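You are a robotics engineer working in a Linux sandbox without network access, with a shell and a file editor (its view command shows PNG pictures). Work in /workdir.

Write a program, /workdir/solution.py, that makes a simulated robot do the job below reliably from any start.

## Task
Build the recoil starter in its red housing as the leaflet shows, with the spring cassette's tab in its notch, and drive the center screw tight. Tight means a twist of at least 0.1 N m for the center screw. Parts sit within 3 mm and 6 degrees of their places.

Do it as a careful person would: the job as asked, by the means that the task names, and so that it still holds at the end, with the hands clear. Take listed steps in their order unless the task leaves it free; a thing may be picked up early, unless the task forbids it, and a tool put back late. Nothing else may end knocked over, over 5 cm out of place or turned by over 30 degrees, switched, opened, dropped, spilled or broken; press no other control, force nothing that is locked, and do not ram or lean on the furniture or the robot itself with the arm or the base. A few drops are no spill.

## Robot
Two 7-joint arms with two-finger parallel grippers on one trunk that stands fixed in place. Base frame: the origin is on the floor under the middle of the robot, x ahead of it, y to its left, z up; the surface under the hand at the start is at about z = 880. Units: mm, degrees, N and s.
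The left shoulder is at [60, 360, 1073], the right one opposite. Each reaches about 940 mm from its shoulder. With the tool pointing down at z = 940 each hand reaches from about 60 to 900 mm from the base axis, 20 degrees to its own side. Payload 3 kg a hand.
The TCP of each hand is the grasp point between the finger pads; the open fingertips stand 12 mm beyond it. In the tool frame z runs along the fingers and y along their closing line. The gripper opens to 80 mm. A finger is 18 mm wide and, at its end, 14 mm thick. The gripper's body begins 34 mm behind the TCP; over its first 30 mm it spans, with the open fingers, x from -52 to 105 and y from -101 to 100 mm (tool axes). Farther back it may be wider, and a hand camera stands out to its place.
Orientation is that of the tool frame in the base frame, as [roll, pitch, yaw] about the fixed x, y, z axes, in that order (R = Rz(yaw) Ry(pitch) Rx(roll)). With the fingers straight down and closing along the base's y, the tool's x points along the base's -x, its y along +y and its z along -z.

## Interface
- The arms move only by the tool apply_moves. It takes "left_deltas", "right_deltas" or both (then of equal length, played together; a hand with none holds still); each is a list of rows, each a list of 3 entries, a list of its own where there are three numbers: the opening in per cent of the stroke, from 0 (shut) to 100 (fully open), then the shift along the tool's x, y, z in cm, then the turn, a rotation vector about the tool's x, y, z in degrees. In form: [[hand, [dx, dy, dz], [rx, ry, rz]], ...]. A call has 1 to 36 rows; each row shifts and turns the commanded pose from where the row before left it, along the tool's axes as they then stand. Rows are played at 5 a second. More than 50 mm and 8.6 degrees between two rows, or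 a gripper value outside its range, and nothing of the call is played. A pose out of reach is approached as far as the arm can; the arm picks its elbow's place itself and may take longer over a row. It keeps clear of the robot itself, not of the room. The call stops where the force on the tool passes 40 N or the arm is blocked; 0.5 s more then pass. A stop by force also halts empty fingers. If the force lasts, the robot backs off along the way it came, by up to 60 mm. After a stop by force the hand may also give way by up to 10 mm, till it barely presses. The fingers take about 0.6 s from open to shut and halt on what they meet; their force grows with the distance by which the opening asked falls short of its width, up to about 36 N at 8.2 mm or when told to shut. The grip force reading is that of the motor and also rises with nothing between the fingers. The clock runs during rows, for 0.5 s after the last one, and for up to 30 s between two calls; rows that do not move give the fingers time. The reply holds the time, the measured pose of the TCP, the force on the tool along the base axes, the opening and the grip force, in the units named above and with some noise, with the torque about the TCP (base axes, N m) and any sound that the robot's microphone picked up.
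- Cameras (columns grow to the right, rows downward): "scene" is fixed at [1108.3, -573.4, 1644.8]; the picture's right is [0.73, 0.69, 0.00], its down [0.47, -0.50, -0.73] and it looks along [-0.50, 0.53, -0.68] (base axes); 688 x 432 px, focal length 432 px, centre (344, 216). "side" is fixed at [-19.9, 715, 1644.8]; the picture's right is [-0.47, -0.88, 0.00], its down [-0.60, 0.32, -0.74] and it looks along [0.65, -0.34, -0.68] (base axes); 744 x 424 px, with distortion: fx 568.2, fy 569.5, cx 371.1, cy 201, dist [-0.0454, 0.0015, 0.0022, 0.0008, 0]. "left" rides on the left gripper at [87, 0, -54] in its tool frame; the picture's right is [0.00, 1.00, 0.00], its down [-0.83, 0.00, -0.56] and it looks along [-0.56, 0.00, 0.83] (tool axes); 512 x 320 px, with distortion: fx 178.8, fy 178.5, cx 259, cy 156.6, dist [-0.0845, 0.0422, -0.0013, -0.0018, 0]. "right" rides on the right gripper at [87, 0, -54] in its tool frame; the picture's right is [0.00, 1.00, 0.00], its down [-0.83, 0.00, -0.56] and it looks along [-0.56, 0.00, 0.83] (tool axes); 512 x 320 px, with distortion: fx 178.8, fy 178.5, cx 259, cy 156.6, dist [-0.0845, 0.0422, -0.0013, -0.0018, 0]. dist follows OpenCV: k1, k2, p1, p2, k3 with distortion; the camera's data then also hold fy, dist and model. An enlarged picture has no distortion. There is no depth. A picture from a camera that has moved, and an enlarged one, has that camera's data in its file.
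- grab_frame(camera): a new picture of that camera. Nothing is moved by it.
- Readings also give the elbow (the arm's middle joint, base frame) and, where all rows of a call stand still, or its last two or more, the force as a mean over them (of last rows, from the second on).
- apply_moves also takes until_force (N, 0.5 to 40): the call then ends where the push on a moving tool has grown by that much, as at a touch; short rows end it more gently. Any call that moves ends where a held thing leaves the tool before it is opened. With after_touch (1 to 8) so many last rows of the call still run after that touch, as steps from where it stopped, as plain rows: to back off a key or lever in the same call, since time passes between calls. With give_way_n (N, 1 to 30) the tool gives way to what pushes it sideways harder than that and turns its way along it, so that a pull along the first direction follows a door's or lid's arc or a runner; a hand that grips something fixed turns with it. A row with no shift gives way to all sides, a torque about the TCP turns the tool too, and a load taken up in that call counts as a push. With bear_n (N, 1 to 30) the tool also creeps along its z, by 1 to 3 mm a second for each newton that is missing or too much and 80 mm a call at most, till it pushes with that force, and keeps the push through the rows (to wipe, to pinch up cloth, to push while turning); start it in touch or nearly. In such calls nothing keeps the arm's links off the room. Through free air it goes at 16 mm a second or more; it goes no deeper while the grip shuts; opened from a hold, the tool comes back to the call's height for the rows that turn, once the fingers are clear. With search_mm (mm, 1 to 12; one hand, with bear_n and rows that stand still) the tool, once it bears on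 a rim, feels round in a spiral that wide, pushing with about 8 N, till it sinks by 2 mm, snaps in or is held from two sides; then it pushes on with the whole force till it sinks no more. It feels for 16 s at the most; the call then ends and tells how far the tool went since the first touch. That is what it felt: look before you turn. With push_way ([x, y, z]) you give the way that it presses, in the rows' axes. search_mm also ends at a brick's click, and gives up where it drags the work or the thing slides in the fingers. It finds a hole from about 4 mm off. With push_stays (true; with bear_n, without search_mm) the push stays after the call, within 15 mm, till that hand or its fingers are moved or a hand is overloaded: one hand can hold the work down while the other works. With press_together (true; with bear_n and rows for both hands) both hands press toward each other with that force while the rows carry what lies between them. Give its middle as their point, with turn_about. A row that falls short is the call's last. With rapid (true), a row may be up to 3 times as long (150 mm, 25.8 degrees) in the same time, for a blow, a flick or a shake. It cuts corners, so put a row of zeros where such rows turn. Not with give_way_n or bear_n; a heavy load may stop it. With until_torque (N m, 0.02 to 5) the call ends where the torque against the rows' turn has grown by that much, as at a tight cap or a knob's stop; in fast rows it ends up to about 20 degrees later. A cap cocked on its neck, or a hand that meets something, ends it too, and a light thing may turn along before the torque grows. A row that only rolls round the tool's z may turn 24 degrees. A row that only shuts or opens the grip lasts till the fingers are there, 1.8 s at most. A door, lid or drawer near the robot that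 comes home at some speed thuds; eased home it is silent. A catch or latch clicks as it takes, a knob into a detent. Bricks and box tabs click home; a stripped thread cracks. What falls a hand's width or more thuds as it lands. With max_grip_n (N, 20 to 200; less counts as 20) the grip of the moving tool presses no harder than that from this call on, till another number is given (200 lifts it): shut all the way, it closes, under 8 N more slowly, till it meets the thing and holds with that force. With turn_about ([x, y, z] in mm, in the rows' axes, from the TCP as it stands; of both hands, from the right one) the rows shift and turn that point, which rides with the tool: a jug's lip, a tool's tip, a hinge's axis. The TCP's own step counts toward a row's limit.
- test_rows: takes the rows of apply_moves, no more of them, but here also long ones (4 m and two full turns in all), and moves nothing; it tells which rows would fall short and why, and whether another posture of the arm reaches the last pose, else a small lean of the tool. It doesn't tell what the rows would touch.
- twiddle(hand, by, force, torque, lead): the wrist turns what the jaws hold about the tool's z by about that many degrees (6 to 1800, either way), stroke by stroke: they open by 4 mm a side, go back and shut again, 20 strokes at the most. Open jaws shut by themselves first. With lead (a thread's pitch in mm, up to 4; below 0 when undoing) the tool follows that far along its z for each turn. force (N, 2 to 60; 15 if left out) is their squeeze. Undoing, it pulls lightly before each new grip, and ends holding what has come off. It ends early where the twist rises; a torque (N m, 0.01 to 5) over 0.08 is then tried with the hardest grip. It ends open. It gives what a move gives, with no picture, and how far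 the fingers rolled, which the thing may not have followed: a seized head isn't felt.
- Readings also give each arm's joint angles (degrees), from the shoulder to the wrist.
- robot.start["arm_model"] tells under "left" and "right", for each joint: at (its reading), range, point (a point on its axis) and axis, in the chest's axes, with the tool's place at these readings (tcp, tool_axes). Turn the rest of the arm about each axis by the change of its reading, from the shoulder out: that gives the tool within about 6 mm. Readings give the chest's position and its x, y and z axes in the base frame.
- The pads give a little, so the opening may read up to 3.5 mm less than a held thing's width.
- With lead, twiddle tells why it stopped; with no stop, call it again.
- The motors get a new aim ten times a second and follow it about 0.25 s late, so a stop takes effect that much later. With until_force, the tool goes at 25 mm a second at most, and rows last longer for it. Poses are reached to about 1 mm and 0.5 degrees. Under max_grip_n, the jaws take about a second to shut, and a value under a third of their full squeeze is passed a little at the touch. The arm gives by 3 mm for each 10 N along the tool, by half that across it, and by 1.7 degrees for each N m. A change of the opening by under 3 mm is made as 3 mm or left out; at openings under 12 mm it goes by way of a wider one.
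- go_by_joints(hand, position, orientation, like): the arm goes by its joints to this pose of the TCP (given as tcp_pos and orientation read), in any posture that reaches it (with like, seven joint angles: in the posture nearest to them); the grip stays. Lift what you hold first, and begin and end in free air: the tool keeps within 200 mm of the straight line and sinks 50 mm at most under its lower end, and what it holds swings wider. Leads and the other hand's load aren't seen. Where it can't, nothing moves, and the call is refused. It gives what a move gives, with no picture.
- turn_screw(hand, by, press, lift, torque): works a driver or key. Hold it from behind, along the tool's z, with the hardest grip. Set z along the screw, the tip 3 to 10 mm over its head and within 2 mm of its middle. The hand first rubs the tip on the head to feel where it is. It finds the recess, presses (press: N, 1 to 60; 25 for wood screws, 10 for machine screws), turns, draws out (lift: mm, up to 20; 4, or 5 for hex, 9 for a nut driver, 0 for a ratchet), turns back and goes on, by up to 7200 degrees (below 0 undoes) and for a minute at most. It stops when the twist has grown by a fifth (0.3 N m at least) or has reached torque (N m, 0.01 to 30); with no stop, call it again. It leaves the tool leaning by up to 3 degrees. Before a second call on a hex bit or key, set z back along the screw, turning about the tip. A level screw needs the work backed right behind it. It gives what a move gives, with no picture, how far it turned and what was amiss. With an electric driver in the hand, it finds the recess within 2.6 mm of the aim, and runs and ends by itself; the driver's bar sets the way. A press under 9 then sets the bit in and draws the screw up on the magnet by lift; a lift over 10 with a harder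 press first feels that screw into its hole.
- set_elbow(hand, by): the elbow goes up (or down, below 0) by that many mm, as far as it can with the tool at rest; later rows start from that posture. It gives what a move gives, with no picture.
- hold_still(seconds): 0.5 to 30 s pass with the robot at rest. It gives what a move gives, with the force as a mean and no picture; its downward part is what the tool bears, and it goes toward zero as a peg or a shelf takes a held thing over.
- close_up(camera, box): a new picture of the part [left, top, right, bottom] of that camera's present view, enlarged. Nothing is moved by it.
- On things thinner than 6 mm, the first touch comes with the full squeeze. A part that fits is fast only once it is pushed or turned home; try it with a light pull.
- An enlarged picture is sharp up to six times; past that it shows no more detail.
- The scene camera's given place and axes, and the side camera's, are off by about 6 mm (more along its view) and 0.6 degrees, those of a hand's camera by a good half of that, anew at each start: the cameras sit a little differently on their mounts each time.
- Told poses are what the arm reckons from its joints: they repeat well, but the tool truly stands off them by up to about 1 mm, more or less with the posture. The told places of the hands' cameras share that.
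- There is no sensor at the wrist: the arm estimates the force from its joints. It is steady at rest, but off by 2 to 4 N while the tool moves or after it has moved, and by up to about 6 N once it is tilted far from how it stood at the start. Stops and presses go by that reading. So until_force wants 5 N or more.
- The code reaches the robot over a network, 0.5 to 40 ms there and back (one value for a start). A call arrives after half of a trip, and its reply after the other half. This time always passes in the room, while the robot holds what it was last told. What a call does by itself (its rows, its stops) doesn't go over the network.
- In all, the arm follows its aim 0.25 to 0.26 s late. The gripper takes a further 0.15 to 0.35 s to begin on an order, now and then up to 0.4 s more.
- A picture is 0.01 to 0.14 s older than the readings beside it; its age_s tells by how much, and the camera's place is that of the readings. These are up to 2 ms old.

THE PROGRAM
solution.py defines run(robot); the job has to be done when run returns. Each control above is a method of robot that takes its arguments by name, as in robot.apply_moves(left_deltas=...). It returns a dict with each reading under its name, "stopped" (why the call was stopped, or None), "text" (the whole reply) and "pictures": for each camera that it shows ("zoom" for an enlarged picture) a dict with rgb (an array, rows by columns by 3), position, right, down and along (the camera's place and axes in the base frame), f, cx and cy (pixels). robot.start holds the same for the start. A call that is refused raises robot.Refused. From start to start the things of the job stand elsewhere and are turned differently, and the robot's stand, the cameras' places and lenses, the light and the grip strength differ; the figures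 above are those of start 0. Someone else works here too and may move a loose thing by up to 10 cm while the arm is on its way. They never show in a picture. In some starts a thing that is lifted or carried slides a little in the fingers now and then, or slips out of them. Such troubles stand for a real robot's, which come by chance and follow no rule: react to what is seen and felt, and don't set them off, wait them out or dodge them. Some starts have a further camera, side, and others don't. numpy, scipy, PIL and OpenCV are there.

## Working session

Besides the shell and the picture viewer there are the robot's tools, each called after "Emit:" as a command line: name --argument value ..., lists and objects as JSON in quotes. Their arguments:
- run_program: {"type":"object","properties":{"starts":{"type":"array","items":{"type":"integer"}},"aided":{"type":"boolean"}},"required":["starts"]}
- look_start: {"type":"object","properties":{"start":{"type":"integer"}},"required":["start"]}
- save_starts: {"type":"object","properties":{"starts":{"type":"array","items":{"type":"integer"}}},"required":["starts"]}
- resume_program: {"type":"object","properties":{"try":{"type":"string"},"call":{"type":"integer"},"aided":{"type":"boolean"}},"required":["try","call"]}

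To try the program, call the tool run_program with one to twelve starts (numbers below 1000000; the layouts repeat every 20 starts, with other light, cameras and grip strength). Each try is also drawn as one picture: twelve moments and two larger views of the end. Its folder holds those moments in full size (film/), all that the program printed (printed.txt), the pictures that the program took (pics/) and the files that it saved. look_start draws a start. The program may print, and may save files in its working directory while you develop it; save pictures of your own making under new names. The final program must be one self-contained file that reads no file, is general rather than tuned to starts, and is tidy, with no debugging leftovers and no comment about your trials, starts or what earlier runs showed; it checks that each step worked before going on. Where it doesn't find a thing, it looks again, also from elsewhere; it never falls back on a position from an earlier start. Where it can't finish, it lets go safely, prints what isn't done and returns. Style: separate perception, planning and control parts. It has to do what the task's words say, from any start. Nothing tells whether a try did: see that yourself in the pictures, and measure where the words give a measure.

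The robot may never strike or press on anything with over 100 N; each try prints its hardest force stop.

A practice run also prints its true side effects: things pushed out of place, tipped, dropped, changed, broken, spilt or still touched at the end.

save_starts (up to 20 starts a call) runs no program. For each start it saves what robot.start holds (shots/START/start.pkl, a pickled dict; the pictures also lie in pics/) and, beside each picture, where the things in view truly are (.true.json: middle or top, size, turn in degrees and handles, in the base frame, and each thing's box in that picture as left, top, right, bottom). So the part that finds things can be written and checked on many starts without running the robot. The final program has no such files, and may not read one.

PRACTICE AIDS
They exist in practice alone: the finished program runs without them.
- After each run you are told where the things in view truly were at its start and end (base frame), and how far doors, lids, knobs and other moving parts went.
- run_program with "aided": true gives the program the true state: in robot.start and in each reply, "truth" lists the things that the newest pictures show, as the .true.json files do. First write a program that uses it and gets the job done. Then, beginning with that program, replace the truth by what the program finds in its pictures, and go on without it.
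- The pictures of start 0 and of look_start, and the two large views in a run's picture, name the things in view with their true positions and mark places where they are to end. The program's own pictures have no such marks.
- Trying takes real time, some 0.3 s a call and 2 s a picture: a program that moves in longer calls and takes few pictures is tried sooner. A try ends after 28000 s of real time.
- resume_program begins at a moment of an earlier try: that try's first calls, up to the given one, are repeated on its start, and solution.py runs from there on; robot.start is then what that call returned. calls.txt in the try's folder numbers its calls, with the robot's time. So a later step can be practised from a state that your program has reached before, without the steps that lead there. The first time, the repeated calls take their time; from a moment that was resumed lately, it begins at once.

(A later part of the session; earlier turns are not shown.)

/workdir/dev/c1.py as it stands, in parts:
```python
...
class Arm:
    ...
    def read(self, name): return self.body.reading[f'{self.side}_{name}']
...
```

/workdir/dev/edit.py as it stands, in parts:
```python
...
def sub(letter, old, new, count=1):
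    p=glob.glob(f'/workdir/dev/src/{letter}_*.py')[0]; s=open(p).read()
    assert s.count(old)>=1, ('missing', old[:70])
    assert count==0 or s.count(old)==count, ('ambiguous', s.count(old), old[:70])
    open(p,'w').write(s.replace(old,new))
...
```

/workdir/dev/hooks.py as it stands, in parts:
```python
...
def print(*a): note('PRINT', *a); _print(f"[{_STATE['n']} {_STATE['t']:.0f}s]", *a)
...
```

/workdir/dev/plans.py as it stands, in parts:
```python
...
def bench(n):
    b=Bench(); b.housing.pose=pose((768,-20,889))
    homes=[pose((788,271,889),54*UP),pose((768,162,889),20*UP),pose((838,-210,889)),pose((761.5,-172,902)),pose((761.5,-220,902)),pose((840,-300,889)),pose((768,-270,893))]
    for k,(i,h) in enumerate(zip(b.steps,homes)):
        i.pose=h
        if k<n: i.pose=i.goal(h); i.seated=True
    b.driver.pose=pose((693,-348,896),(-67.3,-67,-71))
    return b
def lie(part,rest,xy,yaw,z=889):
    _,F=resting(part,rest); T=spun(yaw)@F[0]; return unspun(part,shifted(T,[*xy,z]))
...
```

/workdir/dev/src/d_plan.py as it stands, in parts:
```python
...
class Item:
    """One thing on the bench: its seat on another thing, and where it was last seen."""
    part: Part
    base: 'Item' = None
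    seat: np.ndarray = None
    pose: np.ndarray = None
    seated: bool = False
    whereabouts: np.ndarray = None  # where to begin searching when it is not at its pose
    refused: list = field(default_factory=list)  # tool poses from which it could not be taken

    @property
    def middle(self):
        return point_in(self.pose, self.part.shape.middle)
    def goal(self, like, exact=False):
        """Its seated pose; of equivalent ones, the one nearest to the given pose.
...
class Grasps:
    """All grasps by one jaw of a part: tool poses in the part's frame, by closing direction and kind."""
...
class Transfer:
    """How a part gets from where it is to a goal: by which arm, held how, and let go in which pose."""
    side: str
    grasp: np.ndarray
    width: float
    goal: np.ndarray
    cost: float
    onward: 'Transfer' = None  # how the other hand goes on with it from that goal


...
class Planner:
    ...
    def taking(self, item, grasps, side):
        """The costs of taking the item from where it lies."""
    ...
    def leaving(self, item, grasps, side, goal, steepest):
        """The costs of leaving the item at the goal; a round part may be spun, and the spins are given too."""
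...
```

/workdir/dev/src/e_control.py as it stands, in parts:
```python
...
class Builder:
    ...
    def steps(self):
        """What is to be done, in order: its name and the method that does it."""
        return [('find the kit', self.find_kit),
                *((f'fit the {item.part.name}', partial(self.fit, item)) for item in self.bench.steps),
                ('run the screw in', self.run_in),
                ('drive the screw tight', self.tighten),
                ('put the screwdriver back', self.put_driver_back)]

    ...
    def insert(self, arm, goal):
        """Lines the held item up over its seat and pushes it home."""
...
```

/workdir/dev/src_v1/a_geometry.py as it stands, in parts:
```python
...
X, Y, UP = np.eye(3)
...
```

```bash
cd /workdir && sed -n 330,580p dev/src/e_control.py
```

```text
        pads = point_in(frame, DRIVING_JAW.point)
        frame = turned(frame, swing(origin(frame) - pads, origin(bit.pose) - pads), pads)
        arm.hold.frame = inverse(arm.pose) @ moved_to(frame, origin(bit.pose))


class Builder:
    """The steps of the job."""

    def __init__(self, robot):
        self.crew = Crew(robot)
        self.bench, self.planner, self.scout = self.crew.bench, self.crew.planner, Scout(self.crew)
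        self.driver_home = None

    def steps(self):
        """What is to be done, in order: its name and the method that does it."""
        return [('find the kit', self.find_kit),
                *((f'fit the {item.part.name}', partial(self.fit, item)) for item in self.bench.steps),
                ('run the screw in', self.run_in),
                ('drive the screw tight', self.tighten),
                ('put the screwdriver back', self.put_driver_back)]

    def persist(self, step):
        for _ in range(ATTEMPTS):
            try:
                return step()
            except Setback as setback:
                print(f'Trying again: {setback}.')
                self.let_go()
        raise Unfinished('too many attempts went wrong')

    def let_go(self):
        """Puts back whatever a hand still holds."""
        for arm in self.crew.arms.values():
            if arm.hold:
                with suppress(Setback):
                    self.set_down(arm, arm.hold.source)

    def withdraw(self):
        self.let_go()
        for arm in self.crew.arms.values():
            with suppress(Setback):
                self.crew.park(arm)

    def find_kit(self):
        self.scout.calibrate()
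        self.scout.survey()

    def close_on(self, arm, item, frame, plan, away, others):
        """From a short way off: a last look at the item, then the fingers go round it and shut.

        Returns the item's pose as seen.
        """
        part = item.part
        views = [arm.view(point_in(frame, part.shape.middle), min(part.shape.radius + 10, 100))]
        seen = track(part.at_rest(frame), views, frame, others, (1.2, 0.7, 0.5, 2 * (part.period > 0)))
        if seen.support < FAINT or difference(seen.pose, frame)[0] > 4:
            raise Setback(f'the {part.name} is no longer where it was')
        tool = seen.pose @ plan.grasp
        arm.settle(shifted(tool, 14 * away))
        stopped = arm.move(tool, step=2, until_force=8)
        if not stopped or difference(arm.pose, tool)[0] < 3:
            if stopped:
                arm.shift(away)
            arm.grip(0)
            if -4 < arm.opening - plan.width < 2:
                return seen.pose
            arm.grip(plan.width + SPARE)
        arm.shift(15 * away, step=4)
        item.refused.append(tool)
        raise Setback(f'the fingers did not get a hold on the {part.name}')

    def take(self, item, plan):
        """Picks the item up as planned; returns the arm."""
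        arm = self.crew.arms[plan.side]
        arm.gap = plan.width + SPARE
        self.crew.travel(arm, shifted(item.pose @ plan.grasp, APPROACH * UP))
        frame = self.close_on(arm, item, item.pose, plan, UP, self.bench.besides(item))
        arm.hold = Hold(item, inverse(arm.pose) @ frame, arm.opening, frame)
        item.pose, item.seated = None, False
        arm.shift(16 * UP, step=4)
        return arm

    def pass_on(self, giver, plan):
        """Holds the item out for the other hand, which takes it over; returns that arm."""
        hold, taker, onward = giver.hold, self.crew.other(giver), plan.onward
        shape = hold.item.part.shape
        self.crew.travel(giver, plan.goal @ inverse(hold.frame))
        self.scout.measure_held(giver, [giver.view(point_in(plan.goal, shape.middle), shape.radius + 10)], (1.2, 1.2, 3, 3))
        frame = giver.pose @ hold.frame
        tool, taker.gap = frame @ onward.grasp, onward.width + SPARE
        self.crew.travel(taker, tool @ pose(-STAND_OFF * UP), alone=False)
        try:
            taker.move(tool @ pose(-APPROACH * UP), step=12)
            giver.pause()
            frame = self.close_on(taker, hold.item, frame, onward, -axis(tool), giver.fingers)
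        except Setback:
            taker.move(tool @ pose(-STAND_OFF * UP), step=12)
            raise
        upright = moved_to(onward.goal, origin(hold.source))
        upright = shifted(upright, (lowest(shape, hold.source) - lowest(shape, upright)) * UP)
        taker.hold = Hold(hold.item, inverse(taker.pose) @ frame, taker.opening, upright)
        giver.release(hold.opening + SPARE)
        giver.move(giver.aim @ pose(-20 * UP), step=4)
        giver.move(giver.aim @ pose(-STAND_OFF * UP), step=15)
        return taker

    def release(self, arm):
        """Opens a little and rises off the item."""
        item = arm.hold.item
        item.pose, item.refused = arm.pose @ arm.hold.frame, []
        arm.release(arm.hold.opening + 7)
        arm.shift(15 * UP, step=4)

    def set_down(self, arm, frame):
        tool = frame @ inverse(arm.hold.frame)
        self.crew.travel(arm, shifted(tool, 18 * UP))
        arm.settle(shifted(tool, 14 * UP))
        arm.move(shifted(tool, -4 * UP), step=2, until_force=6)
        self.release(arm)

    def insert(self, arm, goal):
        """Lines the held item up over its seat and pushes it home."""
        item = arm.hold.item
        self.crew.travel(arm, shifted(goal @ inverse(arm.hold.frame), (item.part.entry + 7) * UP))
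        for peck in PECKS:
            self.scout.measure_fit(arm)
            goal = item.goal(arm.pose @ arm.hold.frame)
            tool = shifted(goal @ inverse(arm.hold.frame), peck)
            arm.settle(shifted(tool, (item.part.entry + 3) * UP), origin(arm.hold.frame))
            arm.move(shifted(tool, -3.5 * UP), step=1.5, until_force=8)
            proud = origin(arm.pose @ arm.hold.frame)[2] - origin(goal)[2]
            if proud < min(0.55 * item.part.entry, 4.5):
                arm.move(shifted(item.goal(goal, exact=True) @ inverse(arm.hold.frame), max(proud, 0) * UP), step=1)
                return
            arm.move(shifted(tool, (item.part.entry + 7) * UP), step=4)
        raise Setback(f'the {item.part.name} does not go in')

    def fit(self, item):
        """Brings one part to its seat and checks that it sits there."""
        self.scout.locate(item)
        plan = self.planner.delivery(item)
        if plan is None:
            raise Unfinished(f'the {item.part.name} cannot be taken as it lies')
        arm = self.take(item, plan)
        if plan.onward:
            arm, plan = self.pass_on(arm, plan), plan.onward
        self.insert(arm, plan.goal)
        self.release(arm)
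        item.seated = True
        item.seated = self.scout.inspect(item) and item.sits()
        if not item.seated:
            raise Setback(f'the {item.part.name} does not sit in its place')

    def run_in(self):
        """Turns the screw down with the fingers."""
        arm = self.crew.nearer(self.bench.screw.middle)
        for _ in range(8):
            arm.gap = SCREW.jaws[0].width + 8
            self.crew.travel(arm, shifted(self.planner.over_screw(arm.side), 14 * UP))
            self.scout.refit_base(self.bench.screw, [arm.view(self.bench.plate.middle, 32)], self.bench.screw.pose)
            left, tool = self.bench.thread_left, self.planner.over_screw(arm.side)
            arm.settle(shifted(tool, 7 * UP))
            arm.move(tool, step=2, until_force=8)
            hard = arm.twiddle(min(left / PITCH + 0.7, 2.7), PITCH)
            arm.shift(12 * UP, step=4)
            self.bench.screw.pose = shifted(self.bench.screw.pose, -min(left, 2.7 * PITCH) * UP)
            if not self.scout.inspect(self.bench.screw):
                raise Setback('the screw does not show in its hole')
            if self.bench.thread_left < (1.0 if hard else 0.3):
                return
        raise Unfinished('the screw does not run in')

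    def tighten(self):
        driver = self.bench.driver
        self.scout.locate(driver)
        if self.driver_home is not None:
            self.put_driver_back()
        plan = self.planner.driving()
        if plan is None:
            raise Unfinished('the screwdriver cannot be taken as it lies')
        arm = self.take(driver, plan)
        self.driver_home = arm.hold.source
        for _ in range(8):
            self.stand_on_screw(arm, plan.goal)
            if self.stroke(arm):
                self.crew.park(self.crew.other(arm))
                return
        raise Setback('the screw does not get tight')

    def stand_on_screw(self, arm, goal):
        """Sets the held driver upright, with its tip on the middle of the screw's head."""
        self.crew.travel(arm, shifted(goal @ inverse(arm.hold.frame), 14 * UP), alone=False)
        for _ in range(4):
            self.scout.measure_bit(arm)
            miss = origin(goal) - origin(arm.pose @ arm.hold.frame)
            arm.settle(shifted(goal @ inverse(arm.hold.frame), 5 * UP), origin(arm.hold.frame))
            if length(miss[:2]) < 1.2:
                break
        arm.shift(-12 * UP, step=1, until_force=6)

    def stroke(self, arm):
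        """Turns the driver on under a light push and lifts it off; tells whether the screw was tight."""
        tip, down = origin(arm.hold.frame).tolist(), (-UP @ arm.pose[:3, :3]).tolist()

        def turn(angle):
            rows = [arm.row(turn=np.multiply(down, angle / 4))] * 4 + [arm.row()] * 2
            arm.play(rows, turn_about=tip, bear_n=10, push_way=down)
            return arm.torque

        idle = loaded = turn(0)
        for _ in range(round(STROKE / 6)):
            loaded = turn(6)
            if loaded > idle + 2.2 * TIGHT:
                break
        turn(-6)
        arm.shift(18 * UP, step=2)
        return loaded - arm.torque > TIGHT

    def put_driver_back(self):
        driver, home = self.bench.driver, self.driver_home
        for _ in range(3):
            for arm in self.crew.arms.values():
                if arm.hold:
                    self.set_down(arm, home)
            self.scout.locate(driver)
            if length(driver.middle - point_in(home, DRIVER.shape.middle)) < 15 and angle_between(axis(driver.pose), axis(home)) < 10:
                return
            plan = self.planner.transfer(driver, home)
            if plan is None:
                raise Unfinished('the screwdriver cannot be taken as it lies')
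            self.set_down(self.take(driver, plan), plan.goal)
        raise Unfinished('the screwdriver does not stay in its place')


def run(robot):
    builder = Builder(robot)
    steps = builder.steps()
    try:
        while steps:
            builder.persist(steps[0][1])
            del steps[0]
        print('The starter is built and its screw is tight.')
    except Unfinished as reason:
        print(f'Stopped: {reason}. Not done: {", ".join(name for name, _ in steps)}.')
    finally:
        builder.withdraw()
```

```bash
cd /workdir && cat dev/src/c_vision.py
```

```text
# ---------------------------------------------------------------------------
# Perception: pictures in, poses out
# ---------------------------------------------------------------------------

def camera_pose(picture):
    """A picture's told camera pose: x to the right, y down, z along the view."""
    axes = np.column_stack([picture['right'], picture['down'], picture['along']])
    return pose(picture['position'], Rotation.from_matrix(axes).as_rotvec(degrees=True))


class View:
    """An undistorted picture, where it was taken from, and what stood in the way."""

    def __init__(self, picture, camera, white=None, blinds=()):
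        self.rgb = picture['rgb'].astype(np.float32)
        self.focal, self.centre = picture['f'], np.array([picture['cx'], picture['cy']])
        self.size = np.array(self.rgb.shape[1::-1])
        self.camera, self.white, self.blinds = camera, white, list(blinds)
        self.tone = cv2.GaussianBlur(np.log(self.rgb + 25), (0, 0), 0.8)
        self.maps = {}

    @property
    def eye(self):
        return origin(self.camera)

    def pixels(self, points):
        local = (points - self.eye) @ self.camera[:3, :3]
        return self.centre + self.focal * local[..., :2] / np.maximum(local[..., 2:], 1)

    def rays(self, pixels):
        flat = (np.asarray(pixels, float) - self.centre) / self.focal
        return np.concatenate([flat, 1 + 0 * flat[..., :1]], -1) @ self.camera[:3, :3].T

    def on_level(self, pixels, height):
        """The points at this height that the pixels show."""
        rays = self.rays(pixels)
        return self.eye + rays * ((height - self.eye[2]) / np.minimum(rays[..., 2], -0.05))[..., None]

    def scale(self, point):
        """Pixels per mm at a point."""
        return self.focal / max((point - self.eye) @ axis(self.camera), 20)

    def within(self, pixels, border=2):
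        return np.all((pixels > border) & (pixels < self.size - border), -1)

    def lookup(self, image, pixels):
        cells = np.clip(pixels, 0, self.size - 1).astype(int)
        return image[cells[..., 1], cells[..., 0]]

    def unblocked(self, points, others=()):
        """Which points neither the fingers nor these other things hide."""
        free = np.ones(len(points), bool)
        for shape, frame in [*self.blinds, *others]:
            back = inverse(frame)
            free &= ~shape.hides(placed(back, points), point_in(back, self.eye))
        return free

    def open_map(self):
        """The pixels that the fingers leave free."""
        if 'open' not in self.maps:
            image = np.ones(self.rgb.shape[:2], np.uint8)
            for shape, frame in self.blinds:
                for solid in shape.solids:
                    corners = [[*xy, z] for xy in solid.corners for z in (solid.low, solid.high)]
                    cv2.fillConvexPoly(image, cv2.convexHull(self.pixels(placed(frame, corners)).astype(np.int32)), 0)
            self.maps['open'] = cv2.erode(image, np.ones((5, 5), np.uint8)) > 0
        return self.maps['open']

    def edge_map(self, blur):
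        """Per pixel, how sure an edge is there, as a vector at twice the angle of its normal."""
        blur = 2 ** round(np.log2(max(blur, 1)))
        if blur not in self.maps:
            tone = cv2.GaussianBlur(self.tone, (0, 0), blur / 2) if blur > 1 else self.tone
            du, dv = (cv2.Sobel(tone, cv2.CV_32F, *order) * (blur + 1) / 8 for order in ((1, 0), (0, 1)))
            double = np.dstack([np.sum(du * du - dv * dv, 2), np.sum(2 * du * dv, 2)])
            strength = np.sqrt(length(double))[..., None]
            sure = unit(double) * strength / (strength + 0.09)
            self.maps[blur] = cv2.GaussianBlur(sure, (0, 0), blur / 3)
        return self.maps[blur]

    def colour_map(self, colour):
        """Per pixel, whether it may belong to a thing of this colour."""
        if colour not in self.maps:
            red, green, blue = np.moveaxis(np.log((cv2.GaussianBlur(self.rgb, (0, 0), 1) + 8) / self.white), 2, 0)
            self.maps[colour] = (colour(red - green, green - blue, green) & self.open_map()).astype(np.float32)
        return self.maps[colour]

    def nearest_edges(self, pixels, normals, reach):
        """Along each normal, the offset to the likeliest edge, and that edge's weight."""
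        steps = np.arange(-reach - 1, reach + 1.01, 0.5)
        across = pixels[:, None] + steps[:, None] * normals[:, None] - 0.5
        along = normals[:, None, ::-1] * [1, -1]
        profile = np.mean([cv2.remap(self.tone, (across + k * along).astype(np.float32), None, cv2.INTER_LINEAR,
                                     borderMode=cv2.BORDER_REPLICATE) for k in (-1.5, 0, 1.5)], 0)
        slope = length(profile[:, 2:] - profile[:, :-2])
        before, here, after = slope[:, :-2], slope[:, 1:-1], slope[:, 2:]
        steps = steps[2:-2]
        merit = np.sqrt(here) * ((here >= after) & (here > before)) * np.exp(-(steps / reach) ** 2)
        best = merit.argmax(1)
        before, here, after = (values[np.arange(len(best)), best] for values in (before, here, after))
        offsets = steps[best] + np.clip((before - after) / np.minimum(before - 2 * here + after, -1e-9), -1, 1) / 4
        return offsets, (merit.max(1) > 0.1) * np.minimum(1, here / 0.06)


def likeness(shape, frames, view, blur, colour=None, stride=1):
    """How well the shape, at each of many poses, lies on a view's edges and colours: 0 to 1."""
    eyes = np.einsum('nij,ni->nj', frames[:, :3, :3], view.eye - origin(frames))
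    points, tangents, facing = shape.contours(eyes, stride)
    pixels = view.pixels(placed(frames, points))
    du, dv = np.moveaxis(unit(view.pixels(placed(frames, points + 0.1 * tangents)) - pixels), -1, 0)
    edge = view.lookup(view.edge_map(blur * view.scale(origin(frames).mean(0))), pixels)
    agreement = np.maximum(edge[..., 0] * (dv * dv - du * du) - edge[..., 1] * 2 * du * dv, -0.1)
    shown = view.within(pixels) & view.lookup(view.open_map(), pixels)
    score = np.sum(facing * np.where(shown, agreement, 0.15), 1) / np.maximum(facing.sum(1), 1)
    if colour:
        pixels = view.pixels(placed(frames, shape.core))
        shown = view.within(pixels) & view.lookup(view.open_map(), pixels)
        score *= 0.2 + 0.8 * np.where(shown, view.lookup(view.colour_map(colour), pixels), 0.6).mean(1)
    return score


def climb(shape, frames, views, spread, colour=None, rounds=6, crowd=400):
    """Random search from these poses for the likest one.

    The spread gives the first steps: shifts along and turns about the base axes.
    Returns the pose and its likeness.
    """
    random = np.random.default_rng(1)
    spread = np.array(spread, float)
    for step in np.geomspace(1, min(0.15, 0.5 / spread[0]), rounds):
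        parents = frames[random.integers(len(frames), size=crowd)]
        change = random.normal(size=(crowd, 6)) * spread * step
        middles = point_in(parents, shape.middle)
        frames = np.vstack([frames, pose(middles + change[:, :3], change[:, 3:]) @ shifted(parents, -middles)])
        blur = max(spread[0] * step * 0.8, 0.35)
        scores = np.mean([likeness(shape, frames, view, blur, colour, 2) for view in views], 0)
        frames = frames[np.argsort(-scores)[:crowd // 20]]
    return frames[0], scores.max()


@dataclass
class Fit:
    """A fitted pose, and the share of the expected contours that were found on it."""
    pose: np.ndarray
    support: float


def visible_contours(shape, frame, view, others):
    eye = point_in(inverse(frame), view.eye)
    points, tangents, facing = (piece[0] for piece in shape.contours(eye[None]))
    points, tangents = points[facing], tangents[facing] @ frame[:3, :3].T
    world = placed(frame, points)
    keep = view.within(view.pixels(world), 4) & ~shape.hides(points, eye) & view.unblocked(world, others)
    return points[keep], unit(view.pixels(world + 0.1 * tangents) - view.pixels(world))[keep, ::-1] * [1, -1]


def fit(sights, frame, slack, others=(), reaches=(2.0, 1.0, 0.6, 0.4), pivot=(0, 0, 0), expected=None):
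    """Draws a pose onto the edges in some views.

    The sights are pairs of shape and view.  The slack is how far the pose may
    be from the expected one, along and about the shape's own axes at the pivot.
    """
    anchor = inverse((frame if expected is None else expected) @ pose(pivot))
    slack = np.maximum(slack, 1e-3)
    misses, weights = np.zeros(0), np.zeros(0)
    for reach in reaches:
        targets = []
        for shape, view in sights:
            points, normals = visible_contours(shape, frame, view, others)
            if len(points):
                pixels = view.pixels(placed(frame, points))
                span = max(2, round(reach * view.scale(point_in(frame, shape.middle))))
                offsets, weight = view.nearest_edges(pixels, normals, span)
                targets.append((view, points, normals, np.sum(pixels * normals, 1) + offsets, weight, span))
        for _ in range(4 if targets else 0):
            slopes, misses, weights, robust = [], [], [], []
            for view, points, normals, target, weight, span in targets:
                world = placed(frame, points)
                pixels = view.pixels(world)
                pull = np.column_stack([normals * view.focal, -np.sum(normals * (pixels - view.centre), 1)])
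                pull = pull @ view.camera[:3, :3].T @ frame[:3, :3] / ((world - view.eye) @ axis(view.camera))[:, None]
                slopes.append(np.hstack([pull, np.radians(np.cross(points - pivot, pull))]))
                misses.append(target - np.sum(pixels * normals, 1))
                weights.append(weight)
                robust.append(weight / (1 + (misses[-1] / max(0.6, span / 4)) ** 2))
            slopes, misses, weights, robust = map(np.concatenate, (slopes, misses, weights, robust))
            away = anchor @ frame @ pose(pivot)
            away = np.r_[origin(away), turn_of(away)]
            trust = robust / 2
            step = np.linalg.solve(slopes.T * trust @ slopes + np.diag(slack ** -2.0),
                                   slopes.T @ (trust * misses) - away / slack ** 2)
            frame = frame @ pose(step[:3] + pivot, step[3:]) @ pose(-np.asarray(pivot))
    return Fit(frame, np.sum(weights * (np.abs(misses) < 1.2)) / max(len(misses), 25))


def calibrate(pictures, openings, told_mount):
    """A hand camera's true pose on the tool and its white, from pictures of the fingers."""
    sights = [(finger_shape(opening), View(picture, told_mount)) for picture, opening in zip(pictures, openings)]
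    frames = pose(lattice(*[np.arange(-12, 13)] * 3)) @ FINGER_AXES
    frame = frames[np.argmax(sum(likeness(shape, frames, view, 1, stride=2) for shape, view in sights))]
    found = fit(sights, frame, [5, 5, 5, 0.35, 0.35, 0.35], reaches=(1, 0.6, 0.4, 0.3, 0.3),
                pivot=point_in(inverse(frame), origin(told_mount)))
    view, backs = sights[-1][1], lattice(np.array([-1, 1]) * (openings[-1] / 2 + 11.8), range(-3, 8), (8.7,))
    white = np.median(view.lookup(view.rgb, view.pixels(placed(found.pose, backs))), 0) + 8
    return FINGER_AXES @ inverse(found.pose) @ told_mount, white, found.support


def patches(part, view, level):
    """The pixels about which the part's colour gathers at the part's size, strongest first."""
    colour, _, radius = part.mark
    size = radius * view.scale(view.on_level(view.size / 2, level))
    shrink = max(1.0, size / 6)
    image = cv2.resize(view.colour_map(colour), None, fx=1 / shrink, fy=1 / shrink, interpolation=cv2.INTER_AREA)
    size /= shrink
    mass = cv2.GaussianBlur(image, (0, 0), size * 0.6) - cv2.GaussianBlur(image, (0, 0), size * 1.6)
    rows, columns = np.nonzero((mass > 0.07) & (mass >= cv2.dilate(mass, np.ones((int(size) * 2 + 1,) * 2))))
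    order = np.argsort(-mass[rows, columns])
    return (np.column_stack([columns, rows])[order] + 0.5) * shrink


def resting(part, rest):
    """The part's shape and its poses, turned all ways, with this direction up and its mark over the origin."""
    frame = pose(turn=swing(unit(rest), UP))
    shape = part.at_rest(frame)
    frame = shifted(frame, -point_in(frame, part.mark[1]) * [1, 1, 0] - placed(frame, part.shape.hull)[:, 2].min() * UP)
    return shape, frame[None] if part.period == 0 and abs(rest[2]) == 1 else spun(np.arange(0, 360, 5)) @ frame


def unlikeliness(frame):
    """A thing is taken to be upside down only on clear evidence."""
    return 0.25 if tilt_of(frame) > 135 else 0.0


def clashes(part, frame, others):
    """Whether the part in this pose would be inside one of the other things."""
    core = placed(frame, part.at_rest(frame).core)
    return any(np.mean(shape.depth(placed(inverse(place), core)) > 0) > 0.3 for shape, place in others)


def guess(part, view, level, others):
    """Poses at which a wide view may show the part, each with its likeness, best first."""
    guesses = []
    stray = max(2.0, part.mark[2] / 5)
    twins = [point_in(frame, part.mark[1]) for shape, frame in others if shape is part.shape]
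    for pixel in patches(part, view, level)[:10]:
        if any(length(view.pixels(twin) - pixel) < 0.7 * part.mark[2] * view.scale(twin) for twin in twins):
            continue
        ray = view.on_level(pixel, np.linspace(level + 70, level, 36))
        beneath = ray[np.argmin(np.r_[view.unblocked(ray, others)[:-1], False])]
        found = []
        for rest in part.rests:
            shape, frames = resting(part, rest)
            height = point_in(frames[0], part.mark[1])[2]
            frames = shifted(frames, view.on_level(pixel, beneath[2] + height) - height * UP)
            frame, score = climb(shape, frames, [view], [stray, stray, 5, 0, 0, 10], part.colour)
            found.append((frame, score - unlikeliness(frame)))
        guesses.append(max(found, key=lambda pair: pair[1]))
    return sorted((pair for pair in guesses if not clashes(part, pair[0], others)), key=lambda pair: -pair[1])


def refine(shape, views, frame, others, slack, expected=None):
    """Fits a shape that is near this pose; the slack is for shift, height, tilt and spin."""
    shift, height, tilt, spin = slack
    return fit([(shape, view) for view in views], frame, [shift, shift, height, tilt, tilt, spin], others,
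               (1.5, 1.0, 0.6, 0.4), shape.middle, expected)


def track(shape, views, frame, others, slack):
    """Follows a shape that is expected at this pose but may have moved by a few times the slack."""
    shift, height, tilt, spin = slack
    near = refine(shape, views, frame, others, slack)
    start, _ = climb(shape, frame[None], views, np.array([shift, shift, height, tilt, tilt, spin]) * 1.5)
    if spin == 0:
        start = moved_to(turned(frame, swing(axis(frame), axis(start)), origin(frame)), origin(start))
    far = refine(shape, views, start, others, slack, start)
    return far if far.support > near.support + 0.04 else near


def align(views, shape, frame, others, slack=1.5):
    """Moves the cameras of views from one place, so that they show the shape at just this pose."""
    found = track(shape, views, frame, others, (slack, slack, 0.3, 0.5))
    for view in views if found.support > 0.4 else ():
        view.camera = frame @ inverse(found.pose) @ view.camera


def respun(part, views, found, others):
    """Checks a fit's spin, which only small features may show, against all others."""
    if not part.period:
        return found
    shape, pivot = part.at_rest(found.pose), np.asarray(part.mark[1], float)
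    frames = found.pose @ pose(pivot) @ spun(np.arange(15, part.period - 14, 1.5)) @ pose(-pivot)
    start = frames[np.argmax(sum(likeness(shape, frames, view, 0.8) for view in views))]
    start, _ = climb(shape, start[None], views, [1.5, 1.5, 1.5, 0, 0, 3], rounds=4, crowd=200)
    other = refine(shape, views, start, others, (2, 2, 0.5, 4))
    return other if other.support > found.support + 0.03 else found


def unspun(part, frame):
    """Of a round part's equivalent poses, the one with its x uppermost, or ahead when it is upright."""
    if part.period:
        return frame
    return frame @ spun(azimuth((UP if 20 < tilt_of(frame) < 160 else X) @ frame[:3, :3]))


def awry(part, frame):
    """By how many degrees the part is off all ways in which it rests on a level top."""
    return min(angle_between(UP @ unspun(part, frame)[:3, :3], rest) for rest in part.rests)


def identify(part, views, frame, others):
    """The pose of a part that lies about there, however it lies, from enlarged views.

    The arm's own error differs a little from view to view, so the support is
    taken from each view by itself.  A part that would have to lean gets less.
    """
    mark = point_in(frame, part.mark[1])
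    marks = mark + unit(mark - views[0].eye) * np.linspace(-20, 20, 9)[:, None]
    stray = max(2.5, part.mark[2] / 8)
    results = []
    for rest in part.rests:
        shape, frames = resting(part, rest)
        frames = np.vstack([shifted(frames, point - point_in(frames[0], part.mark[1])) for point in marks])
        for tilt in (0, 12):
            start, score = climb(shape, frames, views, [stray, stray, stray, tilt, tilt, 10], part.colour, 7, 600)
            found = refine(part.at_rest(start), views, start, others, (3, 3, tilt + 0.2, 5 * (part.period > 0 or rest[2] < 1)))
            if not clashes(part, found.pose, others):
                results.append((found.support + score - unlikeliness(start) - tilt / 120, found))
    if not results:
        return Fit(frame, 0.0)
    frame = respun(part, views, max(results, key=lambda result: result[0])[1], others).pose
    support = np.mean([track(part.at_rest(frame), [view], frame, others, (1, 1, 0.5, 0.5)).support for view in views])
    return Fit(unspun(part, frame), support - awry(part, frame) / 150)


def oriented_housing(views, frame):
    """Of the housing's three like-looking poses, the one with its black pull handle in place."""
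    frames = frame @ spun([0, 120, 240])
    dark = sum(view.lookup(view.colour_map(black), view.pixels(placed(frames, PULL_HANDLE))).mean(1) for view in views)
    return frames[np.argmax(dark)]
```

```bash
cd /workdir && cat dev/hooks.py dev/lib.py dev/plans.py dev/edit.py dev/build.sh dev/ev.sh
```

```text
# ---- dev hooks ----
import pickle, time, traceback
np.set_printoptions(suppress=True, linewidth=190, precision=1)
LOG = []; EVENTS = []; _STATE = {'t': 0, 'n': 0}
def _v(T): return None if T is None else np.r_[origin(T), turn_of(T)].round(1).tolist()
def note(*a):
    line = f"[{_STATE['n']} {_STATE['t']:.0f}s] " + ' '.join(str(x) for x in a); EVENTS.append(line)
def _wrap(owner, name, after):
    old = getattr(owner, name) if isinstance(owner, type) else owner[name]
    def new(*a, **k):
        t0 = time.process_time()
        r = old(*a, **k); after(r, time.process_time() - t0, *a, **k); return r
    if isinstance(owner, type): setattr(owner, name, new)
    else: owner[name] = new
def _call(r, dt, body, control, **k):
    _STATE['t'] = r.get('time_s', _STATE['t']); _STATE['n'] += 1
    extra = [l[:130] for l in r['text'].split('\n') if not l.startswith(('left_', 'right_', 'chest', 'time_s', 'left joints', 'right joints'))]
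    if extra and control != 'close_up': note('   !', control, extra)
    if control == 'close_up': _STATE['truth'] = [t for t in r.get('truth', []) if 'size' in t]
_wrap(Body, 'call', _call)
def _view(v, dt, arm, point, radius):
    import sys
    f = sys._getframe(2); tags = []
    while f and len(tags) < 8:
        if f.f_code.co_name not in ('new', '<listcomp>', 'views'): tags.append(f.f_code.co_name)
        f = f.f_back
    v.index = len(LOG)
    LOG.append(dict(jpg=cv2.imencode('.png', v.rgb.astype(np.uint8))[1], f=v.focal, centre=v.centre, camera=v.camera, white=v.white, tool=v.blinds[0][1] @ inverse(FINGER_AXES), opening=arm.opening,
                    side=arm.side, tags=tags, truth=_STATE.get('truth'), n=_STATE['n'], point=point, held=arm.hold and (arm.hold.item.part.name, arm.hold.frame)))
_wrap(Arm, 'view', _view)
_NAMES = {id(s): p.name + k for p in (HOUSING, CASSETTE, REEL, COLLAR, PAWL, PLATE, SCREW, DRIVER) for s, k in ((p.shape, ''), (p.standing, '*')) if s}
FITS = []
def _fitnote(kind):
    def after(r, dt, what, views, frame, others, *a, **k):
        import sys
        if kind == 'refine' and sys._getframe(2).f_code.co_name in ('track', 'identify', 'respun'): return
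        name = what.name if isinstance(what, Part) else _NAMES[id(what)]
        FITS.append(dict(kind=kind, name=name, views=[v.index for v in views], frame=frame, others=[(_NAMES.get(id(s)), f) for s, f in others], args=a, pose=r.pose, support=r.support, caller=sys._getframe(2).f_code.co_name))
        note(f'  #{len(FITS) - 1}', kind, name, sys._getframe(2).f_code.co_name, f'sup {r.support:.2f}', _v(r.pose), 'd', np.r_[origin(r.pose) - origin(frame), turn_of(r.pose @ inverse(frame))], f'{dt:.1f}s')
    return after
for _k in ('identify', 'track', 'refine'): _wrap(globals(), _k, _fitnote(_k))
_wrap(globals(), 'guess', lambda r, dt, part, view, *a: note('  guess', part.name, getattr(view, 'index', 'scene'), [(origin(f).round().tolist(), round(float(tilt_of(f))), round(float(s), 2)) for f, s in r[:3]], f'{dt:.1f}s'))
_wrap(globals(), 'calibrate', lambda r, dt, *a: note('calibrate', f'sup {r[2]:.2f}', r[1], _v(inverse(a[2]) @ r[0]), f'{dt:.1f}s'))
_wrap(Planner, 'transfer', lambda r, dt, pl, item, *a, **k: note('plan', item.part.name, r and (r.side, _v(r.grasp), round(float(r.cost), 1), 'twist', pl.reach[r.side].twist(item.pose @ r.grasp).round(), pl.reach[r.side].twist(r.goal @ r.grasp).round()), f'{dt:.1f}s'))
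_wrap(Arm, 'settle', lambda r, dt, arm, tool, point=FINGERTIP * UP: note('    settled', point_in(arm.pose, point) - point_in(tool, point), turn_of(arm.pose @ inverse(tool))))
_wrap(Arm, 'grip', lambda r, dt, arm, gap: gap == 0 and note('    grip', arm.opening))
_wrap(Arm, 'play', lambda r, dt, arm, rows, **k: 'bear_n' in k and note('    torque', arm.torque, 'yaw', azimuth(axis(arm.pose)).round(), 'tip', origin(arm.pose @ arm.hold.frame)))
_wrap(Builder, 'stroke', lambda r, dt, b, arm: note('STROKE', r, arm.torque, origin(arm.pose @ arm.hold.frame)))
_wrap(Builder, 'insert', lambda r, dt, b, arm, goal: note('INSERTED', arm.hold.item.part.name, origin(arm.pose @ arm.hold.frame) - origin(arm.hold.item.goal(arm.pose @ arm.hold.frame)), arm.reading('force')))
_wrap(Item, 'sits', lambda r, dt, item: note('SITS', item.part.name, r, _v(inverse(item.goal(item.pose)) @ item.pose)))
_print = print
def print(*a): note('PRINT', *a); _print(f"[{_STATE['n']} {_STATE['t']:.0f}s]", *a)
_run = run
def run(robot):
    try: _run(robot)
    except Exception: note(traceback.format_exc()); _print(traceback.format_exc()[-900:])
    finally:
        pickle.dump(dict(views=LOG, fits=FITS), open('log.pkl', 'wb')); open('events.txt', 'w').write('\n'.join(EVENTS) + '\n')
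import sys, os, pickle, glob
os.chdir('/workdir'); sys.path.insert(0,'/workdir/dev')
for _f in sorted(glob.glob('dev/src/[a-z]_*.py')): exec(compile(open(_f).read(),_f,'exec'))
from ds import RUNS, log, sheet
np.set_printoptions(suppress=True, linewidth=190, precision=2)
_a=np.degrees(np.arcsin(.5628)); _r=np.radians(_a)
MOUNT=np.eye(4); MOUNT[:3,3]=[86.6,0,-53.6]; MOUNT[:3,:3]=np.array([[0,1,0],[-np.cos(_r),0,-np.sin(_r)],[-np.sin(_r),0,np.cos(_r)]]).T
def draw(view, items, others=(), k=1., gain=1.):
    im=cv2.resize(np.clip(view.rgb*gain,0,255).astype(np.uint8),None,fx=k,fy=k,interpolation=cv2.INTER_CUBIC)
    for shape,frame in items:
        p,_=visible_contours(shape,frame,view,others)
        for u in view.pixels(placed(frame,p)): cv2.circle(im,tuple(int(a) for a in np.clip((u*k-.5)*16,-1e5,1e5)),14,(0,255,0),-1,cv2.LINE_AA,4)
    return im
def vec(T): return np.r_[origin(T),turn_of(T)]
def calib(L,h):
    E=[e for e in L if e['tag']=='finger' and e['hand']==h]
    S=[(finger_shape(e['last'][h+'_opening']),View(e['pic'],MOUNT)) for e in E]
    g=np.arange(-10,10.1,1); F=pose(np.array(list(itertools.product(g,g,g))))@FINGER_AXES
    sc=sum(likeness(s,F,v,1,None,2) for s,v in S)/3; T=F[sc.argmax()]
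    f=fit(S,T,[5,5,5,.35,.35,.35],pivot=point_in(inverse(T),origin(MOUNT)),reaches=(1,.6,.4,.3,.3))
    mount=FINGER_AXES@inverse(f.pose)@MOUNT
    s,v=S[2]; p=np.array([[sg*(9+11.8),z,8.74] for sg in(-1,1) for z in range(-3,8)])
    white=np.median(v.lookup(cv2.GaussianBlur(v.rgb,(0,0),2),v.pixels(placed(f.pose,p))),0)+8
    return mount,white
def tool_of(e): return camera_pose(e['pic'])@inverse(MOUNT)
def mkview(e,cal):
    h=e['hand']; T=tool_of(e); v=View(e['pic'],T@cal[h][0],cal[h][1],[(finger_shape(e['last'][h+'_opening']),T@FINGER_AXES)]); v.tool=T; v.e=e; return v
def rect(v,c,z,half,n=600,gain=1):
    g=np.linspace(-half,half,n); Yy,Xx=np.meshgrid(g,g)
    uv=v.pixels(np.stack([c[0]-Xx,c[1]-Yy,0*Xx+z],-1)).astype(np.float32)-.5
    return np.clip(cv2.remap(v.rgb,uv,None,cv2.INTER_CUBIC)*gain,0,255).astype(np.uint8)
SHAPES={p.name+k:s for p in (HOUSING,CASSETTE,REEL,COLLAR,PAWL,PLATE,SCREW,DRIVER) for s,k in ((p.shape,''),(p.standing,'*')) if s}
PARTS={p.name:p for p in (HOUSING,CASSETTE,REEL,COLLAR,PAWL,PLATE,SCREW,DRIVER)}
class Run:
    def __init__(s,name):
        s.name=name; d=pickle.load(open(f'runs/{name}/log.pkl','rb')); s.views,s.fits=d['views'],d['fits']
    def view(s,i):
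        e=s.views[i]; v=View(dict(rgb=cv2.imdecode(e['jpg'],1),f=e['f'],cx=e['centre'][0],cy=e['centre'][1]),e['camera'],e['white'],[(finger_shape(e['opening']),e['tool']@FINGER_AXES)]); v.e=e; v.index=i; return v
    def args(s,k):
        f=s.fits[k]; return (PARTS if f['kind']=='identify' else SHAPES)[f['name']],[s.view(i) for i in f['views']],f['frame'],[(SHAPES[n],T) for n,T in f['others'] if n]
    def show(s,k,T=None,gain=1.3):
        f=s.fits[k]; what,V,_,O=s.args(k); T=f['pose'] if T is None else T
        return [draw(v,[(what.at_rest(T) if isinstance(what,Part) else what,T)],O,gain=gain) for v in V]
def truth(e,name): return [(t['centre'],t['yaw'],t['tilt']) for t in e['truth'] or [] if name in t['name']]
exec(open('/workdir/dev/lib.py').read())
import time
start=pickle.load(open('shots/0/start.pkl','rb'))
def bench(n):
    b=Bench(); b.housing.pose=pose((768,-20,889))
    homes=[pose((788,271,889),54*UP),pose((768,162,889),20*UP),pose((838,-210,889)),pose((761.5,-172,902)),pose((761.5,-220,902)),pose((840,-300,889)),pose((768,-270,893))]
    for k,(i,h) in enumerate(zip(b.steps,homes)):
        i.pose=h
        if k<n: i.pose=i.goal(h); i.seated=True
    b.driver.pose=pose((693,-348,896),(-67.3,-67,-71))
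    return b
def lie(part,rest,xy,yaw,z=889):
    _,F=resting(part,rest); T=spun(yaw)@F[0]; return unspun(part,shifted(T,[*xy,z]))
if __name__=='__main__':
  for n,rest,xy,yaw in [(2,UP,(838,-210),0),(3,Y,(755,-117),0),(3,-Y,(810,-150),100),(4,-UP,(730,-150),50),(6,X+.17*UP,(810,-200),30),(6,X+.17*UP,(730,-250),120),(6,-UP,(810,-200),0),(2,X,(830,-170),20),(5,-UP,(830,-250),0)]:
    b=bench(n); P=Planner(start,b); it=b.steps[n]; it.pose=lie(it.part,rest,xy,yaw)
    t=time.time(); p=P.delivery(it); print(it.part.name,rest,xy,'%.1fs'%(time.time()-t))
    if p is None: print('   NONE'); continue
    tilt=lambda T: angle_between(axis(T),-UP).round()
    print('   ',p.side,p.width,'cost %.1f'%p.cost,'tilt',tilt(it.pose@p.grasp),'twist',P.reach[p.side].twist(it.pose@p.grasp).round(),P.reach[p.side].twist(p.goal@p.grasp).round(),'tcp',origin(p.grasp),axis(p.goal@p.grasp),origin(p.goal))
    if p.onward:
        o=p.onward; print('   ',o.side,o.width,'tilt',tilt(o.goal@o.grasp),'twist',P.reach[o.side].twist(p.goal@o.grasp).round(),P.reach[o.side].twist(o.goal@o.grasp).round(),'tcp',origin(o.grasp),axis(p.goal@o.grasp),'angle',angle_between(axis(p.grasp),axis(o.grasp)).round(),'crowd',crowding(p.grasp[None],o.grasp[None],(p.width,o.width)))
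import glob
def sub(letter, old, new, count=1):
    p=glob.glob(f'/workdir/dev/src/{letter}_*.py')[0]; s=open(p).read()
    assert s.count(old)>=1, ('missing', old[:70])
    assert count==0 or s.count(old)==count, ('ambiguous', s.count(old), old[:70])
    open(p,'w').write(s.replace(old,new))
def between(letter, start, end, new):
    p=glob.glob(f'/workdir/dev/src/{letter}_*.py')[0]; s=open(p).read()
    assert s.count(start)==1, ('start', s.count(start), start)
    i=s.index(start); j=s.index(end,i+len(start)) if end else len(s)
    open(p,'w').write(s[:i]+new+s[j:])
#!/bin/bash
# usage: build.sh [hook files...]
cd /workdir; cat dev/src/[a-z]_*.py "$@" > solution.py; python -c "import ast;ast.parse(open('solution.py').read())" && wc -l solution.py
ev () 
{ 
    awk -F'[[ ]' -v a=$2 -v b=$3 '$2>=a && $2<=b' runs/$1/events.txt | sed -E 's/stopped in row ([0-9]+) \((left|right) hand\): the force on the tool changed.*/touch row \1/; s/ +/ /g' | cut -c1-170
}
```

```bash
cd /workdir && cat > /tmp/t1.py <<'E'
__name__='x'
exec(open('/workdir/dev/plans.py').read())
for n,rest,xy,yaw in [(3,Y,(755,-117),0),(3,Y,(755,-117),90),(3,-Y,(755,-117),45),(6,X+.17*UP,(730,-250),120),(6,X+.17*UP,(730,-250),30)]:
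    b=bench(n); P=Planner(start,b); it=b.steps[n]; it.pose=lie(it.part,rest,xy,yaw)
    print(it.part.name,rest,xy,yaw)
    for jaw in it.part.jaws:
        g=Grasps(it.part,jaw)
        for side in P.reach:
            c=P.taking(it,g,side); l,_=P.leaving(it,g,side,it.goal(it.pose),30)
            print('   ',jaw.width,side,'take',np.isfinite(c).sum(),c.min().round(1),'leave',np.isfinite(l).sum(),l.min().round(1))
E
OMP_NUM_THREADS=1 python /tmp/t1.py
```

```text
Traceback (most recent call last):
  File "/tmp/t1.py", line 2, in <module>
    exec(open('/workdir/dev/plans.py').read())
    ~~~~^^^^^^^^^^^^^^^^^^^^^^^^^^^^^^^^^^^^^^
  File "<string>", line 1, in <module>
  File "<string>", line 3, in <module>
  File "dev/src/d_plan.py", line 20, in <module>
    @dataclass(eq=False)
     ~~~~~~~~~^^^^^^^^^^
AttributeError: 'NoneType' object has no attribute '__dict__'. Did you mean: '__dir__'?
```

```bash
cd /workdir && cat > /tmp/ed.py <<'E'
import sys; sys.path.insert(0,'/workdir/dev')
from edit import *
sub('d',"    base: 'Item' = None\n","    base: object = None\n")
sub('d',"    onward: 'Transfer' = None ","    onward: object = None ")
E
python /tmp/ed.py; OMP_NUM_THREADS=1 python /tmp/t1.py
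```

```text
pawl [0. 1. 0.] (755, -117) 0
    30 left take 0 inf leave 50 7.5
    30 right take 0 inf leave 80 2.8
    9.1 left take 0 inf leave 0 inf
    9.1 right take 0 inf leave 0 inf
    7 left take 0 inf leave 0 inf
    7 right take 0 inf leave 0 inf
pawl [0. 1. 0.] (755, -117) 90
    30 left take 0 inf leave 50 7.5
    30 right take 0 inf leave 80 2.8
    9.1 left take 0 inf leave 0 inf
    9.1 right take 17 4.8 leave 0 inf
    7 left take 0 inf leave 0 inf
    7 right take 0 inf leave 0 inf
pawl [-0. -1. -0.] (755, -117) 45
    30 left take 0 inf leave 50 7.5
    30 right take 0 inf leave 80 2.8
    9.1 left take 0 inf leave 0 inf
    9.1 right take 0 inf leave 0 inf
    7 left take 0 inf leave 0 inf
    7 right take 4 8.1 leave 0 inf
center screw [1.   0.   0.17] (730, -250) 120
    10.8 left take 0 inf leave 3504 1.0
    10.8 right take 0 inf leave 3984 0.6
    6 left take 0 inf leave 0 inf
    6 right take 2 11.4 leave 0 inf
center screw [1.   0.   0.17] (730, -250) 30
    10.8 left take 0 inf leave 3504 1.0
    10.8 right take 29 3.0 leave 3984 0.6
    6 left take 0 inf leave 0 inf
    6 right take 0 inf leave 0 inf
```

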